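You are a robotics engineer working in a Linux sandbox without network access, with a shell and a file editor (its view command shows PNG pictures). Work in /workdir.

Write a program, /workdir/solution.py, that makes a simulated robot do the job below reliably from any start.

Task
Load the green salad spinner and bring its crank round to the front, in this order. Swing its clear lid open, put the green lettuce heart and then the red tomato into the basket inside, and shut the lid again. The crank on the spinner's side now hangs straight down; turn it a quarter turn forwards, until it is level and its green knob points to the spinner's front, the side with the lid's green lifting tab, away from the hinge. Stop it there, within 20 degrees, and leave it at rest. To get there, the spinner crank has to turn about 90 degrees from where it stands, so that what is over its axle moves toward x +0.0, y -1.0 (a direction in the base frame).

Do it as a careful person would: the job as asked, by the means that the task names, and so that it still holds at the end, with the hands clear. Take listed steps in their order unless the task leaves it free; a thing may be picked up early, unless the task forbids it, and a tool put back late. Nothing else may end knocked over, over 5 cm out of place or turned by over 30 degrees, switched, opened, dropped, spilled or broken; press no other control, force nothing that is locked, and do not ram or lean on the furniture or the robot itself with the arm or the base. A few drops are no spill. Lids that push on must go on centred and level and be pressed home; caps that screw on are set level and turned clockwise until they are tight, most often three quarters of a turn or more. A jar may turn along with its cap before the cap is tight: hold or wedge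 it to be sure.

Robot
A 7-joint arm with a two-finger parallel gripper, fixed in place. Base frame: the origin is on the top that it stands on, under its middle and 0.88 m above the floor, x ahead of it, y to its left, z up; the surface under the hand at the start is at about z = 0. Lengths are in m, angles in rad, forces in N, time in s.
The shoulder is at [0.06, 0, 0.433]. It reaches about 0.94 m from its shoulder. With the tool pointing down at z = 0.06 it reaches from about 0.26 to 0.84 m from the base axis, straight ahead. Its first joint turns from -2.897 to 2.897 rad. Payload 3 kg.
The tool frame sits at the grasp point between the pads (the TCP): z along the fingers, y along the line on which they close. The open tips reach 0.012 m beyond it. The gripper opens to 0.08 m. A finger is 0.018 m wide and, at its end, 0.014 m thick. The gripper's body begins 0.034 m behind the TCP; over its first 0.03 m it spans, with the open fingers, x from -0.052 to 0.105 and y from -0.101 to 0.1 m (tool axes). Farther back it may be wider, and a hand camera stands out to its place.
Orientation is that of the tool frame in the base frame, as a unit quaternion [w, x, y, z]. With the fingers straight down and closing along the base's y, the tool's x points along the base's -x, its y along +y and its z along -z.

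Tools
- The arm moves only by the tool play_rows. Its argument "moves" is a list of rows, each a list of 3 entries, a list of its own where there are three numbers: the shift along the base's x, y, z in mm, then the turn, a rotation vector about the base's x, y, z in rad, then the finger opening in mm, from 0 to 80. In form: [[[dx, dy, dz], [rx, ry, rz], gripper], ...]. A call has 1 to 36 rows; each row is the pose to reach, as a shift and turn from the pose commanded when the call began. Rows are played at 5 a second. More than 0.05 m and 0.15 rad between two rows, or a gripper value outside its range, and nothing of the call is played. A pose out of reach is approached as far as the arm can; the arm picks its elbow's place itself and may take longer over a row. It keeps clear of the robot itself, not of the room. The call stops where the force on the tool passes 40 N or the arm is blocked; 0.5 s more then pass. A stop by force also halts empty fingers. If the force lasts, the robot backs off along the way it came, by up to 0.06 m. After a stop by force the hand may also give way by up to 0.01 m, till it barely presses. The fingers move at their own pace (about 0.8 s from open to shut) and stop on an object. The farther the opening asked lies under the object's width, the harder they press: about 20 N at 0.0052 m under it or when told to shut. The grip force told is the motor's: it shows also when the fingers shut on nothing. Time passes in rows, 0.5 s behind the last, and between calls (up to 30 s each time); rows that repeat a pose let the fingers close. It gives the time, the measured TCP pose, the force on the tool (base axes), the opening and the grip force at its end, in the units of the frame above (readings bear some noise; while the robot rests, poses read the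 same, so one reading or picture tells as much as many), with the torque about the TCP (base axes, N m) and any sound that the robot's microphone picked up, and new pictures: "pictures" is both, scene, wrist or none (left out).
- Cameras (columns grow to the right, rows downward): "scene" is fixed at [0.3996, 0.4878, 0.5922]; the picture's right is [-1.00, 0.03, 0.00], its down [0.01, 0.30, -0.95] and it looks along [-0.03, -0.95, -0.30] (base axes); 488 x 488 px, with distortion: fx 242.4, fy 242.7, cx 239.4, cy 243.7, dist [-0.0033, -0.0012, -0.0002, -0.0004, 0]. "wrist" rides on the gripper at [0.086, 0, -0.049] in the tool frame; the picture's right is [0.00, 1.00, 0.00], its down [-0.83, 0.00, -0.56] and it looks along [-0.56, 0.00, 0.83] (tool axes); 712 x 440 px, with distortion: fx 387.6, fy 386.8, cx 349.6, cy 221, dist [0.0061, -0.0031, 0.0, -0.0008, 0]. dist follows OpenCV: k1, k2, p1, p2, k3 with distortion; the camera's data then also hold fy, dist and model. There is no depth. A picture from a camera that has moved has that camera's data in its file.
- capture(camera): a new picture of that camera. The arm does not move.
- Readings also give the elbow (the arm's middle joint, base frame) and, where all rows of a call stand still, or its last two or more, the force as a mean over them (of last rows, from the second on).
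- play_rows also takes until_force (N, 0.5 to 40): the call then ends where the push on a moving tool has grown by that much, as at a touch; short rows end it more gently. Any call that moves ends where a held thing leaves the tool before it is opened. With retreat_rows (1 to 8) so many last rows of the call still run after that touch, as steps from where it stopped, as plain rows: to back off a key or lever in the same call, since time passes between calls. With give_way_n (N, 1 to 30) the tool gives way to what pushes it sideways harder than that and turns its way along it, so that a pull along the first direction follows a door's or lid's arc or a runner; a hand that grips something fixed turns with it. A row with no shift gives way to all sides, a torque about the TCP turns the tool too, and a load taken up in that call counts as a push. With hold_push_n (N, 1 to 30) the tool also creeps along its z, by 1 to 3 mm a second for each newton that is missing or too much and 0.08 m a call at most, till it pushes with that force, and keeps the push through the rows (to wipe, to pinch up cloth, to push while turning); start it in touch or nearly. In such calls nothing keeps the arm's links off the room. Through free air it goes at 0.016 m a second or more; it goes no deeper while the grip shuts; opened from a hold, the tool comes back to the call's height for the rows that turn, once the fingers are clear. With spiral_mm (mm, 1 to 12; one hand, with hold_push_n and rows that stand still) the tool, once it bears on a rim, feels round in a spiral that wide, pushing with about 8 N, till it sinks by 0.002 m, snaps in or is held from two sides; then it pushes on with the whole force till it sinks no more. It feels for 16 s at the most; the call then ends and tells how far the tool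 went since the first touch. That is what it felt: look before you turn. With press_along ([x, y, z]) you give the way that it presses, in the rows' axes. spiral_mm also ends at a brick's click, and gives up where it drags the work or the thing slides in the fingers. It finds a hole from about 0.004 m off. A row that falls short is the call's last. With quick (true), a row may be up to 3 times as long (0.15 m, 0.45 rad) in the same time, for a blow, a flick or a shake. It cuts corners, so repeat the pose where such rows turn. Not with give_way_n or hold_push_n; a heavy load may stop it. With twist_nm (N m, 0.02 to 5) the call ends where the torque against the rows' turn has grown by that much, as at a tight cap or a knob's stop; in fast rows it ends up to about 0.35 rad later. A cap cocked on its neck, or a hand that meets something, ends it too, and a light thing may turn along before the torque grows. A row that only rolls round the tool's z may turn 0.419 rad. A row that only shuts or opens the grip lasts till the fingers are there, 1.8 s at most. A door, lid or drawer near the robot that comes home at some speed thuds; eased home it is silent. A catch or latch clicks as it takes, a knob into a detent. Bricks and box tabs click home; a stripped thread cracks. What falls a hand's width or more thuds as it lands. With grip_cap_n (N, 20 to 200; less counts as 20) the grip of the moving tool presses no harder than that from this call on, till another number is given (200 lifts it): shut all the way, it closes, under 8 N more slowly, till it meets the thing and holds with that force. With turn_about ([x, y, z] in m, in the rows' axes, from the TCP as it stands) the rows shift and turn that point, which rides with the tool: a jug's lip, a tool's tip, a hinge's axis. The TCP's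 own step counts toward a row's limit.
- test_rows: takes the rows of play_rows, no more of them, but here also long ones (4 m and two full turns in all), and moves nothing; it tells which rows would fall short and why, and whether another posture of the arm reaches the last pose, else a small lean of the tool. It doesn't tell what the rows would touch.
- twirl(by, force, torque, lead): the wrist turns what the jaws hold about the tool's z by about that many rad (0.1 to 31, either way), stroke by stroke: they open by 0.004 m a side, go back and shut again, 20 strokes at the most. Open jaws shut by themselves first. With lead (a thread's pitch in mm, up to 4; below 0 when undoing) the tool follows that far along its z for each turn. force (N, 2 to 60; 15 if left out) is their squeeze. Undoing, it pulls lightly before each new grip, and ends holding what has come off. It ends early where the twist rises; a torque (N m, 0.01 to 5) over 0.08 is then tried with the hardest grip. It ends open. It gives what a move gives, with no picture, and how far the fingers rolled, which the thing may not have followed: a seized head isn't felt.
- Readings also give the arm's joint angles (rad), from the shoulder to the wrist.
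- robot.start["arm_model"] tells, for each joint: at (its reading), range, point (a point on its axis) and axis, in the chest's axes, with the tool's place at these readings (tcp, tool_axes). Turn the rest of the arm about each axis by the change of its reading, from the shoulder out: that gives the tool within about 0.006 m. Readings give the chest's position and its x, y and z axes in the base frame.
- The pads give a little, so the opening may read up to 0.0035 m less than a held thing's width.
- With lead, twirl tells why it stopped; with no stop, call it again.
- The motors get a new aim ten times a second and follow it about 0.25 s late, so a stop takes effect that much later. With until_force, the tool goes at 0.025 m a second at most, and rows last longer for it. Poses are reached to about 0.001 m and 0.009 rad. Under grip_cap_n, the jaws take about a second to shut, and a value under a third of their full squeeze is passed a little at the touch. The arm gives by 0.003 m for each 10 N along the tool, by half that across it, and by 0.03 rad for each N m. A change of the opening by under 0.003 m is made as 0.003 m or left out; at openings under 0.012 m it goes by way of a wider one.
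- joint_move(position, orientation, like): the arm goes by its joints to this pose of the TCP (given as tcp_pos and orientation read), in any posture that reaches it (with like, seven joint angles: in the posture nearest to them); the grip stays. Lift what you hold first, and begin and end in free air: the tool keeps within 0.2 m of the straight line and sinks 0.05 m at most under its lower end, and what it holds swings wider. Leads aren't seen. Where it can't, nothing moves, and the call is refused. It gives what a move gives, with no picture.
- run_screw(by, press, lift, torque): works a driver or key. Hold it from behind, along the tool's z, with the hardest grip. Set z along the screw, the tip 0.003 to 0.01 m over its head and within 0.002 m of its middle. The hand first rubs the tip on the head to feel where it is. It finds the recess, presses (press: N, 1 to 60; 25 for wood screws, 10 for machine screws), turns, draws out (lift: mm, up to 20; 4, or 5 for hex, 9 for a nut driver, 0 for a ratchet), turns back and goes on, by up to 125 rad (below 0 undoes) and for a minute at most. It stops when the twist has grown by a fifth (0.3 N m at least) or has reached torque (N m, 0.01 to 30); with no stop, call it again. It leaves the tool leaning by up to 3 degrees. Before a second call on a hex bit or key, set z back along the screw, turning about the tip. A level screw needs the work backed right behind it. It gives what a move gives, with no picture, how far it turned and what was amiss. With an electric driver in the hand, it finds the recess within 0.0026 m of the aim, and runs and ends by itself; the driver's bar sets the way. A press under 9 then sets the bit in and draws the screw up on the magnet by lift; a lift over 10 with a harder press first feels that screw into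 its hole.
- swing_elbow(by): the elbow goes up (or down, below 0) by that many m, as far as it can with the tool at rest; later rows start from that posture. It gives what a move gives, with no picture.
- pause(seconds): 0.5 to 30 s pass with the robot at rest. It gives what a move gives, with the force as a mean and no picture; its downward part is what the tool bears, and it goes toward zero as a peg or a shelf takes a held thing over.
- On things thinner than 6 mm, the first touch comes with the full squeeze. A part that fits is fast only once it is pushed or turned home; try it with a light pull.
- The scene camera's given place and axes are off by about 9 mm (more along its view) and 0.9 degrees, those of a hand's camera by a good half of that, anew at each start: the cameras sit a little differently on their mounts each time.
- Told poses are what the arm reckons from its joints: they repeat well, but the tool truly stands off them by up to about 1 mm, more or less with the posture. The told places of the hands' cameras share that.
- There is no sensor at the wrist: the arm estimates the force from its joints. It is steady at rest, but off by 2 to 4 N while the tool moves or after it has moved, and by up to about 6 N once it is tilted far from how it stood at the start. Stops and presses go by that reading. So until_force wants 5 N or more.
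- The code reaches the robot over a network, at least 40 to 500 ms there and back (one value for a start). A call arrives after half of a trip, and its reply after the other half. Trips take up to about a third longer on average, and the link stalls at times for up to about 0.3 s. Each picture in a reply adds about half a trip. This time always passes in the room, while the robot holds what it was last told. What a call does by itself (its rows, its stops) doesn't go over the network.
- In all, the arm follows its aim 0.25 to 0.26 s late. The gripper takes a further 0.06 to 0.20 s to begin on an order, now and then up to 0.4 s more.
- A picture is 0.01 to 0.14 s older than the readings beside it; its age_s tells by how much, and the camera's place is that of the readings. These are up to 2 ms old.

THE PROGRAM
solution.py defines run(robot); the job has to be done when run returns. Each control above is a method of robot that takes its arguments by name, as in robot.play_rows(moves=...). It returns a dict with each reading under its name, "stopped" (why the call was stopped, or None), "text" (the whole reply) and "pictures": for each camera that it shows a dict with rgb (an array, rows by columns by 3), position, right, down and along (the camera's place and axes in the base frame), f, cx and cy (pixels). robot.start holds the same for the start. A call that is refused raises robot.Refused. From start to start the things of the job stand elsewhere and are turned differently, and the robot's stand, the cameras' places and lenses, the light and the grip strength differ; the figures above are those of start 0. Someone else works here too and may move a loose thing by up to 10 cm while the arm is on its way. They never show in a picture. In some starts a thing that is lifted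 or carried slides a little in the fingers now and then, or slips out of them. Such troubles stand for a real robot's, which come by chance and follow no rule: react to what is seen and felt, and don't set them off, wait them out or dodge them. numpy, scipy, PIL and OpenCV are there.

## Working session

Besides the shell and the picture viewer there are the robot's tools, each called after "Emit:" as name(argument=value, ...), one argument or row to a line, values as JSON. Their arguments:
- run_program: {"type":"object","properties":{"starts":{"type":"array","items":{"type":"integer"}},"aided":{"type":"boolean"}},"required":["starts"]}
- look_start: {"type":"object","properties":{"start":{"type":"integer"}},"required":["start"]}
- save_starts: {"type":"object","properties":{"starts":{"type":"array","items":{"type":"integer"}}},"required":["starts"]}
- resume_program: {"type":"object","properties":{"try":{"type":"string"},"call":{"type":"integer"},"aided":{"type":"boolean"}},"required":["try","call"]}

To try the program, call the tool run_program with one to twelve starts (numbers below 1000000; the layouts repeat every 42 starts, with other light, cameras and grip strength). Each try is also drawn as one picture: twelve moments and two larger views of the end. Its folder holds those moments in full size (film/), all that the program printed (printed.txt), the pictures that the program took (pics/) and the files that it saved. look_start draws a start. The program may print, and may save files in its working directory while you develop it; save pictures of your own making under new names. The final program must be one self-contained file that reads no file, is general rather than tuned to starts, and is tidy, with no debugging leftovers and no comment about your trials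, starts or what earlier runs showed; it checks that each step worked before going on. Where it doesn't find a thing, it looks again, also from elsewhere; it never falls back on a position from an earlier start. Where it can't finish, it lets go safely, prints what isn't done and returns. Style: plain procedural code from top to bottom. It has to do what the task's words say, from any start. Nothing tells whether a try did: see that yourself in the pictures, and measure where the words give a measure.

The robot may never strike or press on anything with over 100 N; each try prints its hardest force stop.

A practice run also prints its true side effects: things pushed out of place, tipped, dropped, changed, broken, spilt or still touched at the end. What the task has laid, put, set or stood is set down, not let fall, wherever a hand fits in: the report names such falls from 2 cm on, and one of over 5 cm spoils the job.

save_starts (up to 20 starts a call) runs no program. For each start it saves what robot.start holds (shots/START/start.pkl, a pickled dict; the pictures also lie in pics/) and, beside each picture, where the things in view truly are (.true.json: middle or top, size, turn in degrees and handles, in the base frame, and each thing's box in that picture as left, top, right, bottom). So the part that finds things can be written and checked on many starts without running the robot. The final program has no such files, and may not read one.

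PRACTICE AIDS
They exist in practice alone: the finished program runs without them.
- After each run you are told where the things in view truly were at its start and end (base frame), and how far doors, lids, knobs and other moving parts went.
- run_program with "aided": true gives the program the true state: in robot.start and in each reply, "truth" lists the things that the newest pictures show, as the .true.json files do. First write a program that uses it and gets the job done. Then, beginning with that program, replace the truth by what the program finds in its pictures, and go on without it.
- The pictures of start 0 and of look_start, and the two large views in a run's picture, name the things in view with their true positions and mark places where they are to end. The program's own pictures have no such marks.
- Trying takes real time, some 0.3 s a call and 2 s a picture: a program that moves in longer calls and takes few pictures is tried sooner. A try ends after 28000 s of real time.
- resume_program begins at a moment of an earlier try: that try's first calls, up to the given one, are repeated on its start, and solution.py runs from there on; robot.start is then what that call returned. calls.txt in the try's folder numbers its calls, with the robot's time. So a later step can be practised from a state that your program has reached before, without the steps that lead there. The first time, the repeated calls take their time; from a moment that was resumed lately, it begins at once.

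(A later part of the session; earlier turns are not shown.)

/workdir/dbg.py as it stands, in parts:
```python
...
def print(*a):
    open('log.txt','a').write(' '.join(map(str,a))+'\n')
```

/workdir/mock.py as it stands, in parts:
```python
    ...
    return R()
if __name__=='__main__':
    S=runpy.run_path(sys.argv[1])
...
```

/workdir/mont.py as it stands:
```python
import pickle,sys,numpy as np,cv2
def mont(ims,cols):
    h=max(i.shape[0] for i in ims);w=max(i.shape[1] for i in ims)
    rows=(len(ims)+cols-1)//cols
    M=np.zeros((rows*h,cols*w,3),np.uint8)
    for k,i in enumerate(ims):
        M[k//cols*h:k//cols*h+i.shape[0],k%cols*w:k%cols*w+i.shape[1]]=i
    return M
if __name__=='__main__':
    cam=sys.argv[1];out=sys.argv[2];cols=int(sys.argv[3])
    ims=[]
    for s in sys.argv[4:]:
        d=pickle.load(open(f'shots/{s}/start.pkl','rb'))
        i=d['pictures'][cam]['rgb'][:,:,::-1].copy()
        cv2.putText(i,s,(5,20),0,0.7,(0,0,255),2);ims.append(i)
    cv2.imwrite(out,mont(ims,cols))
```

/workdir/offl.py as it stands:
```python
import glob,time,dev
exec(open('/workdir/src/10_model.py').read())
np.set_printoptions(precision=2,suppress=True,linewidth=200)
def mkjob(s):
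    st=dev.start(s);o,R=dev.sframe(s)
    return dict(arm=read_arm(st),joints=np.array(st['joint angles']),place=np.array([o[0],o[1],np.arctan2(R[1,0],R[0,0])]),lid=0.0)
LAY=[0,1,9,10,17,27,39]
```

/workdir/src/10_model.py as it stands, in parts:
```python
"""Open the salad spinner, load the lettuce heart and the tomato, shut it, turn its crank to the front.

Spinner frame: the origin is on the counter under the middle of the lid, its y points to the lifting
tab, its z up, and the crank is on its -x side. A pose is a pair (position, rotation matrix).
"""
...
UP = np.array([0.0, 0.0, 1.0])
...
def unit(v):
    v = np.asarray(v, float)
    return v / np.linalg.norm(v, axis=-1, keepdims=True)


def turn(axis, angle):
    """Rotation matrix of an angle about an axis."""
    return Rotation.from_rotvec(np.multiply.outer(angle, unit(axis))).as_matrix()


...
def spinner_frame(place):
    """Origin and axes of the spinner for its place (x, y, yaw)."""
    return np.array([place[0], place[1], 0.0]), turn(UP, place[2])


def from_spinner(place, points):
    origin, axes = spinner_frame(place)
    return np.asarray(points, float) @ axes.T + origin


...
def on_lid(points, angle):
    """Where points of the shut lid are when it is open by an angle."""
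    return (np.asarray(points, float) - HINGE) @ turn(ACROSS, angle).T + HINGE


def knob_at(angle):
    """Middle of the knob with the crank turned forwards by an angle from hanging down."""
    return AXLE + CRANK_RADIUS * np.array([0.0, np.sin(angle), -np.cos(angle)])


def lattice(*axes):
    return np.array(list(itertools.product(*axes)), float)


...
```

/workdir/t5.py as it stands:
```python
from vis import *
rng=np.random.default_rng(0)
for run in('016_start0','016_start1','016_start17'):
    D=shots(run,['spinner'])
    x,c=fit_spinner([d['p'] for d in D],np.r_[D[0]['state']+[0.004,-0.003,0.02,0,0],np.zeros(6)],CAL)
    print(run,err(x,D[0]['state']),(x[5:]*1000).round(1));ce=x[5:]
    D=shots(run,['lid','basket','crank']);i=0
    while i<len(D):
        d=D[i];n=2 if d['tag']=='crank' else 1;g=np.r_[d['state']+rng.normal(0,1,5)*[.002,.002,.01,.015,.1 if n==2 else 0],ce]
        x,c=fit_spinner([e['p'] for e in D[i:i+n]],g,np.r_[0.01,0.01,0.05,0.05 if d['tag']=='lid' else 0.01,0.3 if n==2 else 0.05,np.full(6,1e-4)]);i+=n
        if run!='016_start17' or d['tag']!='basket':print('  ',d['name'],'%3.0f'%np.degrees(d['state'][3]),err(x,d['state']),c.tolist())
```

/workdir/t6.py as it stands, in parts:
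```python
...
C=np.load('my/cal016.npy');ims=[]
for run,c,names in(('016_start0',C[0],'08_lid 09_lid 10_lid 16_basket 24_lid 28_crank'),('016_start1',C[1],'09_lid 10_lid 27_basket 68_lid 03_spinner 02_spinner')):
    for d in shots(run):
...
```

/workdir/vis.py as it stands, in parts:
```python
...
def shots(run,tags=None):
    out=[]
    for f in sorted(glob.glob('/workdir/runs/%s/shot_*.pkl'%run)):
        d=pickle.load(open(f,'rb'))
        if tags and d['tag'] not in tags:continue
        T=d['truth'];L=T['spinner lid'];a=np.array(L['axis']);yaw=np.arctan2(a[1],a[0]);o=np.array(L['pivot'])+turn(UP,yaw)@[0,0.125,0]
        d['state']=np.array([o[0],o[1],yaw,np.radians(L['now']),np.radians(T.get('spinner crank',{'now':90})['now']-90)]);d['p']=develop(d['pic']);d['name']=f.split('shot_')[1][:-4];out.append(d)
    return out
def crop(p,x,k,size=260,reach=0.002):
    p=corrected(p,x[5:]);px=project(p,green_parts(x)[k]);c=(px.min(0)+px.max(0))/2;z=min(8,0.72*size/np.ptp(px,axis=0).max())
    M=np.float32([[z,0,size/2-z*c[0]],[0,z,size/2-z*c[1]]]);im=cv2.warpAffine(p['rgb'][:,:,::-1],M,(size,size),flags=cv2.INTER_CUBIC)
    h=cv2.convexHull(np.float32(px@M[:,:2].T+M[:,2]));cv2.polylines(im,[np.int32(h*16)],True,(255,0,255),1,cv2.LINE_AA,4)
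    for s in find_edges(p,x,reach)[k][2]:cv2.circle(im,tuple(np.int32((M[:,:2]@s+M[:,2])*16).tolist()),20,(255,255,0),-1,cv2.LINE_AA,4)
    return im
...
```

View /workdir/my/a.png

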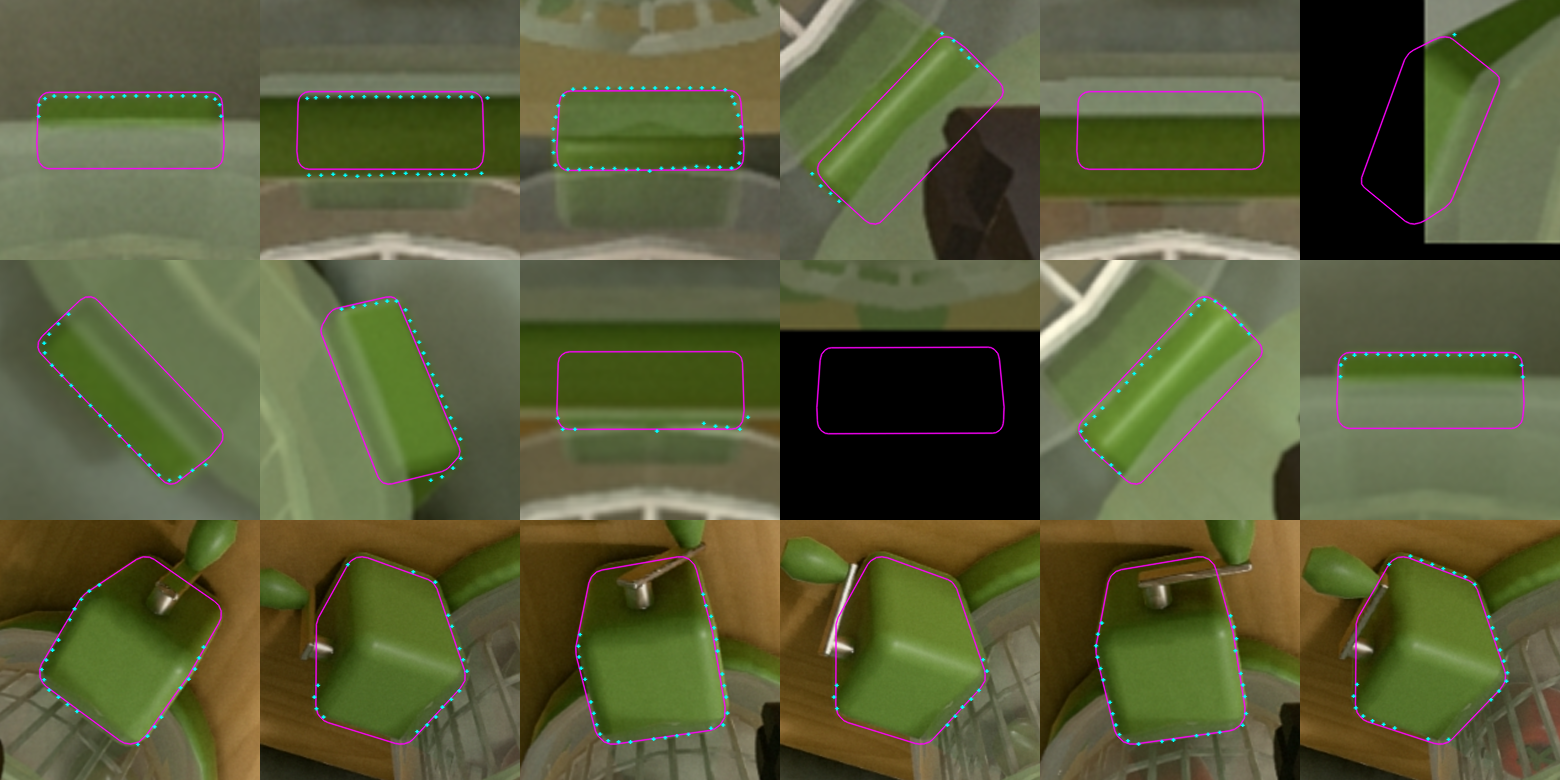

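```bash
cd /workdir && cat > src/30_seeing.py <<'E'


# ---------------------------------------------------------------- pictures

def develop(shot):
    """A picture freed of its distortion: a pinhole camera with maps of its colours."""
    lens = np.array([[shot["f"], 0, shot["cx"]], [0, shot.get("fy", shot["f"]), shot["cy"]], [0, 0, 1]])
    rgb = cv2.undistort(np.ascontiguousarray(shot["rgb"]), lens, np.array(shot.get("dist", np.zeros(5)), float))
    r, g, b = cv2.GaussianBlur(rgb.astype(np.float32), (0, 0), 0.8).transpose(2, 0, 1) + 8
    warm, yellow = np.log(r / g), np.log(g / b)
    return {"lens": lens, "position": np.array(shot["position"], float), "rgb": rgb,
            "axes": np.column_stack([shot["right"], shot["down"], shot["along"]]),
            "green": np.minimum(-warm, 0.35 * (yellow - 0.2)),
            "lettuce heart": (warm < 0.05) & (yellow > 0.5),
            "tomato": (warm > 0.6) & (r - g > 2 * (g - b)) & (r > 60),
            "orange": (warm > 0.3) & (yellow > np.median(yellow) + 0.45) & (r > 0.7 * np.median(r))}


def corrected(picture, error):
    """The picture with its camera shifted and turned on its mount."""
    return dict(picture, position=picture["position"] + picture["axes"] @ error[:3],
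                axes=picture["axes"] @ Rotation.from_rotvec(error[3:]).as_matrix())


def project(picture, points):
    """Pixels of points; those behind the camera fall far outside the picture."""
    local = (points - picture["position"]) @ picture["axes"]
    return np.where(local[..., 2:] > 0.01, local @ picture["lens"][:2].T / np.maximum(local[..., 2:], 0.01), -1e4)


def on_level(picture, pixels, height):
    """Where the rays through pixels meet a level plane."""
    rays = np.insert(pixels, 2, 1, -1) @ np.linalg.inv(picture["lens"]).T @ picture["axes"].T
    return picture["position"] + rays * (height - picture["position"][2]) / np.minimum(rays[..., 2:], -1e-3)


def values_at(image, pixels, outside):
    """Values of an image at a table of pixels."""
    return cv2.remap(image, pixels.astype(np.float32), None, cv2.INTER_LINEAR, borderValue=outside)


def covered(image, clouds, value, margin):
    """A copy of an image with the convex outlines of some clouds of pixels painted over."""
    image = image.copy()
    for cloud in clouds:
        if np.abs(cloud).max() < 5000:
            hull = cv2.convexHull(np.rint(cloud).astype(np.int32))
            cv2.fillConvexPoly(image, hull, value)
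            cv2.polylines(image, [hull], True, value, 2 * int(margin) + 1)
    return image


# ---------------------------------------------------------------- seeing the spinner

def ring(radius, height, count):
    angles = (np.arange(count) + 0.5) * 2 * np.pi / count
    return np.column_stack([radius * np.cos(angles), radius * np.sin(angles), np.full(count, height)])


def spinner_marks(lid, crank):
    """Points in the spinner's green parts, and their weights."""
    groups = [(on_lid(lattice((-0.022, 0, 0.022), (0.126, 0.138), (0.166,)), lid), 1.0),
              (on_lid(ring(0.1, 0.166, 12), lid), 1.0),
              (ring(0.103, 0.013, 20), 1.0),
              (lattice((-0.017, 0, 0.017), (-0.125,), (0.165,)), 1.0),
              (lattice((-0.16, -0.125), (-0.024, 0.024), (0.015, 0.05, 0.085)), 0.6),
              (knob_at(crank) + lattice((0, 0.008), (0,), (0,)), 1.5)]
    return (np.vstack([points for points, _ in groups]),
            np.concatenate([np.full(len(points), weight) for points, weight in groups]))


def spinner_match(picture, places, lid, crank, blur):
    """How well the spinner at each of some places accounts for the green in a picture."""
    marks, weights = spinner_marks(lid, crank)
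    green = np.clip((picture["green"] + 0.03) / 0.22, 0, 1)
    surround = cv2.GaussianBlur(green, (0, 0), picture["lens"][0, 0] / 20)
    green = cv2.GaussianBlur(green, (0, 0), blur) - 0.7 * surround - 0.1
    scores = []
    for some in np.array_split(places, len(places) // 10000 + 1):
        points = marks @ np.swapaxes(turn(UP, some[:, 2]), 1, 2) + (some * (1, 1, 0))[:, None]
        scores.append(values_at(green, project(picture, points), 0.0) @ weights)
    return np.concatenate(scores)


def search_spinner(picture, places, lid, crank):
    """The best match near any of some places, and its score."""
    nudges = lattice((-1, 0, 1), (-1, 0, 1), (-8, 0, 8))
    scores = spinner_match(picture, places, lid, crank, 3)
    for step, kept, blur in ((0.01, 300, 2), (0.005, 100, 1), (0.0025, 30, 1)):
        places = (places[np.argsort(-scores)[:kept], None] + step * nudges).reshape(-1, 3)
        scores = spinner_match(picture, places, lid, crank, blur)
    return places[np.argmax(scores)], scores.max()


def rounded_box(low, high, radius):
    """Points that span a box with rounded edges."""
    directions = lattice(*[(-1, -0.4, 0, 0.4, 1)] * 3)
    directions = unit(directions[np.abs(directions).max(1) == 1])
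    sides = lattice((-1, 1), (-1, 1), (-1, 1))
    corners = np.add(low, high) / 2 + sides * (np.subtract(high, low) / 2 - radius)
    return np.vstack([corner + radius * directions[(directions * side >= 0).all(1)]
                      for corner, side in zip(corners, sides)])


TAB_SHAPE = rounded_box((-0.0295, 0.119, 0.163), (0.0295, 0.144, 0.17), 0.002)
HINGE_SHAPE = rounded_box((-0.0245, -0.135, 0.125), (0.0245, -0.113, 0.1695), 0.003)
GEARBOX_SHAPE = rounded_box((-0.169, -0.034, 0.001), (-0.105, 0.034, 0.1005), 0.01)
KNOB_SHAPE = rounded_box((-1, -1, -1), (1, 1, 1), 1) * (0.022, 0.012, 0.012) + (0.008, 0, 0)


def green_parts(state):
    """Points that span the tab, hinge, gearbox and knob, for a state (x, y, yaw, lid angle, crank angle)."""
    shapes = on_lid(TAB_SHAPE, state[3]), HINGE_SHAPE, GEARBOX_SHAPE, KNOB_SHAPE + knob_at(state[4])
    return [from_spinner(state, shape) for shape in shapes]


def outline(pixels):
    """Spots along the convex outline of some pixels, as weights on those pixels, and outward normals."""
    corners = cv2.convexHull(pixels.astype(np.float32), clockwise=False, returnPoints=False)[:, 0]
    sides = pixels[np.roll(corners, -1)] - pixels[corners]
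    lengths = np.linalg.norm(sides, axis=1)
    ends = np.cumsum(lengths)
    spots = np.arange(1, ends[-1], max(3, ends[-1] / 48))
    side = np.searchsorted(ends, spots)
    share = (ends[side] - spots) / lengths[side]
    weights = np.zeros((len(spots), len(pixels)))
    weights[np.arange(len(spots)), corners[side]] = share
    weights[np.arange(len(spots)), np.roll(corners, -1)[side]] = 1 - share
    return weights, unit(sides[side, ::-1] * (1, -1))


def find_edges(picture, state, reach):
    """Where the green ends near the outline of each part in view: {part: (weights, normals, pixels)}."""
    parts = green_parts(state)
    clouds = [project(picture, part) for part in parts]
    found = {}
    for k, cloud in enumerate(clouds):
        if np.abs(cloud).max() > 2000 or np.ptp(cloud, axis=0).max() < 8:
            continue
        weights, normals = outline(cloud)
        width = max(2, reach * picture["lens"][0, 0] / np.linalg.norm(parts[k][0] - picture["position"]))
        lines = (weights @ cloud)[:, None] + np.arange(-width - 2, width + 2.1, 0.25)[:, None] * normals[:, None]
        green = values_at(covered(picture["green"], clouds[:k] + clouds[k + 1:], np.nan, 2), lines, np.nan)
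        drop = np.nan_to_num((green[:, :-16] - green[:, 16:]) * (green[:, :-16] > 0.1))
        rows, peak = np.arange(len(drop)), cv2.blur(drop, (5, 1)).argmax(1)
        clear = (drop[rows, peak] > 0.06) & (peak > 0) & (peak < drop.shape[1] - 1) & ~np.isnan(green).any(1)
        found[k] = weights[clear], normals[clear], lines[rows, peak + 8][clear]
    return found


def edge_gaps(picture, state, edges):
    """For each green part, the distances in pixels from its outline to the edges that were found for it."""
    gaps = [np.zeros(0)] * 4
    parts = green_parts(state)
    for k, (weights, normals, pixels) in edges.items():
        gaps[k] = ((weights @ project(picture, parts[k]) - pixels) * normals).sum(1)
    return gaps


def misfit(change, guess, doubt, pictures, edges, scale):
    x = guess + doubt * change
    gaps = np.concatenate([np.concatenate(edge_gaps(corrected(picture, x[5:]), x, seen))
                           for picture, seen in zip(pictures, edges)])
    return np.append(0.5 * scale * np.sign(gaps) * np.sqrt(np.log1p((gaps / scale) ** 2)), change)


def fit_spinner(pictures, guess, doubt):
    """Fit the state and the camera's error on its mount; also count the fitting edges per picture and part."""
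    change = np.zeros(len(guess))
    x = guess
    for reach, scale in ((0.012, 6), (0.007, 3), (0.004, 2), (0.003, 1.5), (0.003, 1.5)):
        edges = [find_edges(corrected(picture, x[5:]), x, reach) for picture in pictures]
        change = least_squares(misfit, change, max_nfev=15, args=(guess, doubt, pictures, edges, scale)).x
        x = guess + doubt * change
    return x, np.array([[(np.abs(gaps) < 2.5).sum() for gaps in edge_gaps(corrected(picture, x[5:]), x, seen)]
                        for picture, seen in zip(pictures, edges)])


# ---------------------------------------------------------------- seeing the lettuce and the tomato

def sightings(picture, item, state, height):
    """Blobs of an item's colour, size and shape, as (middle, heading), the best fitting first."""
    mask = covered(picture[item["name"]].astype(np.uint8), [project(picture, p) for p in green_parts(state)], 0, 4)
    mask = cv2.morphologyEx(mask, cv2.MORPH_OPEN, np.ones((3, 3), np.uint8))
    found = []
    for contour in cv2.findContours(mask, cv2.RETR_EXTERNAL, cv2.CHAIN_APPROX_SIMPLE)[0]:
        hull = cv2.convexHull(contour)[:, 0]
        cut_off = hull.min() < 3 or (hull.max(0) > np.array(mask.shape[::-1]) - 4).any()
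        if cut_off or cv2.contourArea(contour) < max(25, 0.7 * cv2.contourArea(hull)):
            continue
        moments = cv2.moments(1000 * on_level(picture, hull.astype(float), height)[:, :2].astype(np.float32))
        middle = np.array([moments["m10"] / moments["m00"] / 1000, moments["m01"] / moments["m00"] / 1000, height])
        area = 1e-6 * moments["m00"] * unit(picture["position"] - middle)[2]
        size = area / (np.pi / 4 * item["length"] * item["width"])
        if 0.35 < size < 1.5 and np.linalg.norm(middle) < 1.0:
            heading = np.arctan2(2 * moments["mu11"], moments["mu20"] - moments["mu02"]) / 2
            found.append((abs(np.log(size)), middle, heading))
    return [blob[1:] for blob in sorted(found, key=lambda blob: blob[0])]


def clutter_round(picture, item):
    """Spots on the counter near an item that other fruit and vegetables take up."""
    spots = item["middle"] + lattice(np.arange(-0.16, 0.161, 0.006), np.arange(-0.16, 0.161, 0.006), (0,))
    others = [picture[name] for name in ("orange", "tomato", "lettuce heart") if name != item["name"]]
    mask = cv2.morphologyEx(np.any(others, 0).astype(np.uint8), cv2.MORPH_OPEN, np.ones((11, 11), np.uint8))
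    taken = values_at(mask, project(picture, spots)[None], 0)[0] > 0
    return spots[taken & (np.linalg.norm(spots - item["middle"], axis=1) > 0.035), :2]
E
python3 - <<'E'
s=open('/workdir/vis.py').read()
s=s.replace("for s in find_edges(p,x,reach)[k][2]:","for s in find_edges(p,x,reach).get(k,[[]]*3)[2]:")
s+='''LET={'name':'lettuce heart','length':0.081,'width':0.05};TOM={'name':'tomato','length':0.06,'width':0.06}
'''
open('/workdir/vis.py','w').write(s)
s=open('/workdir/t5.py').read().replace("np.r_[0.01,0.01,0.05,0.05 if","np.r_[0.002,0.002,0.01,0.05 if").replace("[.002,.002,.01,.015,","[.001,.001,.004,.015,")
s=s.replace("if run!='016_start17' or d['tag']!='basket':","if max(np.abs(x[:2]-d['state'][:2]))>0.0025 or abs(x[3]-d['state'][3])>0.008 or n==2 or c.sum()<36:")
open('/workdir/t5.py','w').write(s)
E
python3 t5.py
cat > t7.py <<'E'
from vis import *
C=np.load('my/cal016.npy');ims=[]
for run,c in zip(('016_start0','016_start1','016_start17','016_start10'),C):
    D=shots(run,['lettuce','tomato','basket']);last=None;n=0
    for d in D:
        p=corrected(d['p'],c[:6])
        if last is not None and any(np.abs(l-p['position']).max()<0.004 for l in last):continue
        last=(last or [])+[p['position']]
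        for it in(LET,TOM):
            if d['tag']!='basket' and not it['name'].startswith(d['tag']):continue
            t=d['truth'][it['name']];S=sightings(p,it,d['state'],0.068 if d['tag']=='basket' else 0.024)
            if d['tag']=='basket' and t['centre'][2]<0.05:S=[s for s in S if np.linalg.norm(s[0][:2]-d['state'][:2])<0.1]
            print(run[9:],d['name'],it['name'][:3],[((1000*(m-t['centre'])).round(1).tolist(),round((np.degrees(h)-t['yaw']+90)%180-90)) for m,h in S])
            if d['tag']!='basket' and p['position'][2]>0.3 and S and len(ims)<8:
                im=p['rgb'][:,:,::-1].copy()
                for uv in project(p,np.insert(clutter_round(p,dict(it,middle=S[0][0])),2,0.024,1)):cv2.circle(im,tuple(map(int,uv)),1,(255,0,0),-1)
                ims.append(cv2.resize(im,None,fx=0.55,fy=0.55,interpolation=cv2.INTER_AREA))
cv2.imwrite('my/a.png',mont(ims,4))
E
python3 t7.py
```

```text
016_start0  -0.6   1.3 yaw  0.21 lid  0.00 crank   0.2 [-2.6 -1.4 -4.6 -9.   5.1 -3.7]
   11_lid  97  -0.1  -1.2 yaw -0.01 lid -0.55 crank  -0.0 [[45, 0, 0, 0]]
   16_basket  97  -0.4   1.1 yaw  0.04 lid  0.46 crank   0.0 [[0, 9, 13, 0]]
   21_basket  97   0.0   0.9 yaw -0.04 lid  0.67 crank   0.0 [[0, 9, 13, 0]]
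   28_crank   0   0.8   2.4 yaw  0.06 lid -0.53 crank  -0.9 [[0, 10, 25, 35], [0, 0, 28, 41]]
   30_crank  -0   0.7   2.9 yaw -0.04 lid  0.04 crank  -1.7 [[0, 0, 28, 36], [0, 0, 31, 38]]
   32_crank  -0   0.4   2.8 yaw  0.49 lid -0.94 crank   0.5 [[0, 0, 27, 38], [0, 0, 25, 32]]
016_start1   0.4  -1.1 yaw -0.08 lid  0.02 crank  -0.9 [-2.2  2.6 14.   0.5 -0.  -0.9]
   27_basket  97   0.1   6.5 yaw  0.38 lid  0.73 crank   0.0 [[0, 19, 9, 0]]
   43_basket  97   0.7   6.8 yaw  0.12 lid -1.23 crank   0.0 [[0, 19, 7, 0]]
   59_basket  97  -0.1   4.1 yaw  0.20 lid -0.49 crank   0.0 [[0, 10, 10, 0]]
   64_basket  97   0.1   1.7 yaw  0.42 lid  1.14 crank  -2.5 [[0, 10, 12, 5]]
   71_crank   0   2.3  -0.9 yaw  0.01 lid  1.42 crank  -1.2 [[0, 5, 31, 40], [0, 0, 29, 42]]
   73_crank  -0   3.7   1.0 yaw  0.47 lid  0.32 crank   0.2 [[0, 0, 33, 39], [0, 0, 31, 40]]
   75_crank  -0   1.6   0.2 yaw  0.53 lid -1.66 crank   1.5 [[0, 0, 29, 39], [0, 0, 25, 31]]
016_start17   0.2  -1.2 yaw -0.27 lid -0.01 crank   0.1 [-6.9 -3.1 -5.9  9.6 -2.9  2.4]
   27_basket  97  -6.1  -0.5 yaw -0.45 lid  0.50 crank   0.0 [[0, 13, 6, 0]]
   43_basket  97  -2.6  -0.7 yaw -0.44 lid -0.75 crank   0.0 [[0, 10, 7, 0]]
   59_basket  97  -4.1  -1.4 yaw -0.25 lid  0.58 crank  -0.0 [[0, 10, 7, 0]]
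   64_basket  97   0.8  -0.2 yaw -0.53 lid -0.41 crank   0.0 [[0, 10, 2, 0]]
   71_crank   0   1.4   0.5 yaw -0.41 lid -0.30 crank  -0.8 [[0, 0, 27, 34], [0, 15, 24, 35]]
   73_crank  -0   1.1   1.5 yaw -0.55 lid -1.22 crank  -0.6 [[0, 0, 27, 35], [0, 15, 22, 33]]
   75_crank  -0   1.1   0.6 yaw -0.30 lid -1.15 crank   1.6 [[0, 0, 29, 37], [0, 15, 22, 23]]
0 12_lettuce let [([-2.9, 1.0, 0.0], 7)]
0 13_lettuce let [([-2.9, 0.3, 0.0], 7)]
0 14_lettuce let [([-2.8, -0.5, 0.0], 7)]
0 16_basket let [([-0.6, 2.7, 3.0], 4)]
0 16_basket tom []
0 17_tomato tom [([0.7, 1.8, 0.0], -28)]
0 18_tomato tom [([2.0, -2.6, 0.0], -1)]
0 19_tomato tom [([4.1, -6.2, 0.0], 3)]
1 12_lettuce let [([0.5, -1.3, 0.0], 7)]
1 13_lettuce let [([0.3, -1.2, 0.0], 7)]
1 14_lettuce let [([0.8, -1.6, 0.0], 8)]
1 27_basket let []
1 27_basket tom []
1 38_lettuce let [([1.4, 1.6, 11.0], -12)]
1 39_lettuce let [([1.9, 2.1, 11.0], -10)]
1 40_lettuce let [([0.8, 0.8, 11.0], -15)]
1 41_lettuce let [([1.4, 1.5, 11.0], -14)]
1 42_lettuce let [([1.8, 1.9, 11.0], -12)]
1 44_lettuce let [([0.0, 1.5, 11.0], -14)]
1 45_lettuce let [([1.1, 2.2, 11.0], -12)]
1 48_lettuce let [([2.3, 2.2, 11.0], -11)]
1 49_lettuce let [([2.6, 3.2, 11.0], -8)]
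1 50_lettuce let [([2.1, 1.0, 11.0], -15)]
1 51_lettuce let [([2.7, 2.2, 11.0], -12)]
1 52_lettuce let [([2.7, 3.3, 11.0], -9)]
1 53_lettuce let [([0.7, 0.8, 11.0], -13)]
1 54_lettuce let [([1.2, 2.4, 11.0], -10)]
1 55_lettuce let [([1.8, 3.5, 11.0], -7)]
1 56_lettuce let [([0.2, 1.0, 11.0], -13)]
1 60_tomato tom [([2.5, -0.8, 0.0], -26)]
1 61_tomato tom [([-2.2, -0.1, 0.0], -4)]
1 62_tomato tom [([-7.8, -0.4, 0.0], 7)]
17 12_lettuce let [([0.9, -1.9, 0.0], 7)]
17 13_lettuce let [([1.3, -2.0, 0.0], 8)]
17 14_lettuce let [([2.6, -1.4, 0.0], 7)]
17 15_lettuce let [([0.9, -2.5, 0.0], 7)]
17 27_basket let []
17 27_basket tom []
17 60_tomato tom [([-2.5, -1.0, 0.0], -38)]
17 61_tomato tom [([-5.1, 1.3, 0.0], 65)]
17 62_tomato tom [([-10.1, 0.8, 0.0], 57)]
10 06_lettuce let [([-0.3, -1.2, 0.0], 7)]
10 07_lettuce let [([-0.1, -1.7, 0.0], 8)]
10 08_lettuce let [([0.4, -1.8, 0.0], 9)]
10 10_basket let []
10 10_basket tom []
10 11_tomato tom [([-2.2, -0.3, 0.0], -28)]
10 12_tomato tom [([-2.7, -0.9, 0.0], -26)]
10 13_tomato tom [([-3.1, -1.2, 0.0], -21)]
10 15_basket let [([265.1, -51.9, -126.0], -5)]
10 15_basket tom []
```

View /workdir/my/a.png

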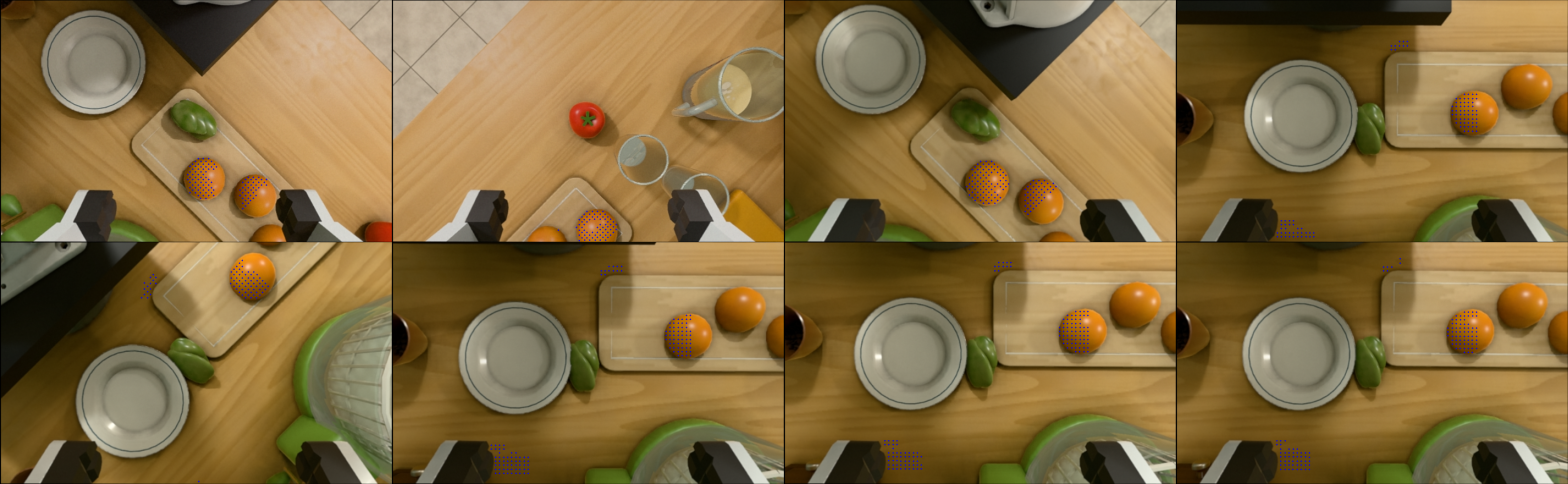

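```bash
cd /workdir && grep -n "ITEM" runs/016_start1/log.txt | awk '{k=$2$3$4; if(k!=l)print; l=k}' | head -12; n=$(grep -n "ITEM" runs/016_start1/log.txt | awk '$3+0<-0.2{print $1; exit}' | cut -d: -f1); sed -n "$((n-14)),$((n))p" runs/016_start1/log.txt | cut -c1-260; cat runs/016_start1/printed.txt | head -5
cat > t8.py <<'E'
from vis import *
C=np.load('my/cal016.npy')
for run,c in zip(('016_start0','016_start1','016_start17','016_start10'),C):
  for it,tag in((TOM,'tomato'),(LET,'lettuce')):
    D=shots(run,[tag])[:3];o=[]
    for z in(0.02,0.024,0.028,0.032,0.036):
        P=np.array([sightings(corrected(d['p'],c[:6]),it,d['state'],z)[0][0] for d in D]);o.append('%.1f'%(1000*np.linalg.norm(P[2]-P[0])))
    print(run,tag,o)
E
python3 t8.py
```

```text
51:ITEM [0.133, -0.18, 0.024] -175.0
138:ITEM [0.056, -0.25, 0.013] 105.0
150:ITEM [0.057, -0.265, 0.013] 104.0
164:ITEM [0.06, -0.267, 0.013] 102.0
176:ITEM [0.059, -0.279, 0.013] 100.0
189:ITEM [0.056, -0.287, 0.013] 106.0
199:ITEM [0.062, -0.288, 0.013] 103.0
209:ITEM [0.064, -0.289, 0.013] 102.0
224:ITEM [0.49, -0.001, 0.024] 164.0
#116 joint t 174.4 p [0.1646, -0.2096, 0.275] q [-1.01, -0.31, -0.0, 2.83, -0.14, 1.21, -0.15] F [3.4, 1.9, 0.8] gap 0.0799 0.0 dlike 0.02  {'stops so far': '5, the hardest at 48 N'}
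view True
ITEM [0.133, -0.18, 0.024] -175.0
#118 joint t 176.5 p [0.1654, -0.1952, 0.1695] q [-0.65, 0.14, -0.21, 2.78, -0.33, 0.98, -0.14] F [1.7, 0.0, 1.8] gap 0.0799 0.0 dlike 0.02  {'stops so far': '5, the hardest at 48 N'}
ITEM [0.133, -0.18, 0.024] -175.0
#120 play_ t 178.2 p [0.1653, -0.195, 0.0616] q [-0.66, 0.56, -0.19, 2.66, -0.31, 0.68, -0.11] F [0.4, 1.6, 0.9] gap 0.0799 0.1   {'stops so far': '5, the hardest at 48 N'}
ITEM [0.133, -0.18, 0.024] -175.0
#122 play_ t 181.3 p [0.1329, -0.18, 0.0272] q [-0.66, 0.69, -0.22, 2.69, -0.35, 0.52, -0.08] F [5.4, 3.4, 4.6] gap 0.0799 0.0   {'stops so far': '5, the hardest at 48 N'}
#123 play_ t 183.3 p [0.1331, -0.1801, 0.0273] q [-0.66, 0.69, -0.22, 2.69, -0.35, 0.52, -0.08] F [3.9, 2.8, 3.1] gap 0.0517 4.5   {'stops so far': '5, the hardest at 48 N'}
#124 play_ t 185.0 p [0.1331, -0.18, 0.0272] q [-0.66, 0.69, -0.22, 2.69, -0.35, 0.52, -0.08] F [4.0, 2.7, 3.0] gap 0.05 9.6   {'stops so far': '5, the hardest at 48 N'}
#125 play_ t 187.7 p [0.1642, -0.1942, 0.2203] q [-0.62, -0.06, -0.25, 2.81, -0.34, 1.14, -0.16] F [2.1, 1.0, -0.2] gap 0.0469 0.1  stopped in row 11: the held thing left the tool; the commanded pose is now the m {'heard': 'thud', 'stops so far': '5, the harde
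#126 play_ t 188.9 p [0.1642, -0.1941, 0.2202] q [-0.62, -0.06, -0.25, 2.81, -0.34, 1.14, -0.16] F [2.7, 1.8, 1.2] gap 0.0799 0.0   {'stops so far': '5, the hardest at 48 N'}
#127 joint t 190.4 p [0.1644, -0.2092, 0.2752] q [-1.01, -0.31, -0.01, 2.83, -0.14, 1.21, -0.14] F [2.0, 1.7, 1.0] gap 0.0799 0.0 dlike 0.02  {'stops so far': '5, the hardest at 48 N'}
view True
ITEM [0.056, -0.25, 0.013] 105.0
016_start0 tomato ['12.4', '8.7', '5.1', '1.9', '2.7']
016_start0 lettuce ['1.5', '1.5', '1.6', '1.7', '1.8']
016_start1 tomato ['13.9', '10.3', '6.7', '3.2', '0.8']
016_start1 lettuce ['0.1', '0.4', '0.7', '0.9', '1.2']
016_start17 tomato ['11.6', '7.9', '4.4', '2.4', '4.7']
016_start17 lettuce ['1.4', '1.8', '2.2', '2.7', '3.2']
016_start10 tomato ['1.4', '1.2', '1.0', '0.9', '0.7']
016_start10 lettuce ['1.1', '0.9', '0.8', '0.8', '0.7']
```

```bash
cd /workdir
cat > t9.py <<'E'
from vis import *
C=np.load('my/cal016.npy');ims=[]
def ortho(p,o,R,z,xr,yr,res):
    xs=np.arange(xr[0],xr[1],res);ys=np.arange(yr[1],yr[0],-res);X,Y=np.meshgrid(xs,ys)
    im=values_at(np.ascontiguousarray(p['rgb'][:,:,::-1]),project(p,np.dstack([X,Y,X*0+z])@R.T+o),0);im=np.uint8(255*(im/255.)**0.65);ov=im.copy()
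    for g in np.arange(np.ceil(xr[0]/.02)*.02,xr[1],.02):
        c=int(round((g-xr[0])/res));cv2.line(ov,(c,0),(c,len(ys)),(255,255,0),1)
        if round(g*1000)%40==0:[cv2.putText(i,'%d'%round(g*1000),(c+1,10),0,0.35,(0,0,255)) for i in(im,ov)]
    for g in np.arange(np.ceil(yr[0]/.02)*.02,yr[1],.02):
        c=int(round((yr[1]-g)/res));cv2.line(ov,(0,c),(len(xs),c),(255,255,0),1);[cv2.putText(i,'%d'%round(g*1000),(0,c-1),0,0.35,(0,0,255)) for i in(im,ov)]
    return cv2.addWeighted(im,0.75,ov,0.25,0)
def get(run,i,name):
    d=[d for d in shots(run) if d['name']==name][0];return corrected(d['p'],C[i][:6]),d
if __name__=='__main__':
    p,d=get('016_start0',0,'12_lettuce');o,R=spinner_frame(d['state']*0+[0.28,-0.48,0,0,0])
    a=ortho(p,o,R,0.015,(-0.40,0.0),(0.13,0.39),0.0005)
    p,d=get('016_start0',0,'03_spinner');b=ortho(p,o,R,0.008,(-0.16,0.24),(0.13,0.39),0.0005)
    I=np.eye(3);z=np.zeros(3)
    for run,i,n,xr,yr in(('016_start0',0,'13_lettuce',(0.1,0.2),(-0.18,-0.08)),('016_start0',0,'14_lettuce',(0.1,0.2),(-0.18,-0.08)),('016_start17',2,'12_lettuce',(0.1,0.2),(0.17,0.27)),('016_start17',2,'13_lettuce',(0.1,0.2),(0.17,0.27))):
        p,d=get(run,i,n);print(p['position']);ims.append(ortho(p,z,I,0.1,xr,yr,0.00025)[:400,:400])
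    cv2.imwrite('my/a.png',np.vstack([np.hstack([a[:520,:800],b[:520,:800]]),np.hstack(ims)]))
E
python3 t9.py
```

```text
[ 0.191 -0.181  0.269]
[ 0.191 -0.181  0.161]
[0.188 0.181 0.369]
[0.197 0.197 0.273]
```

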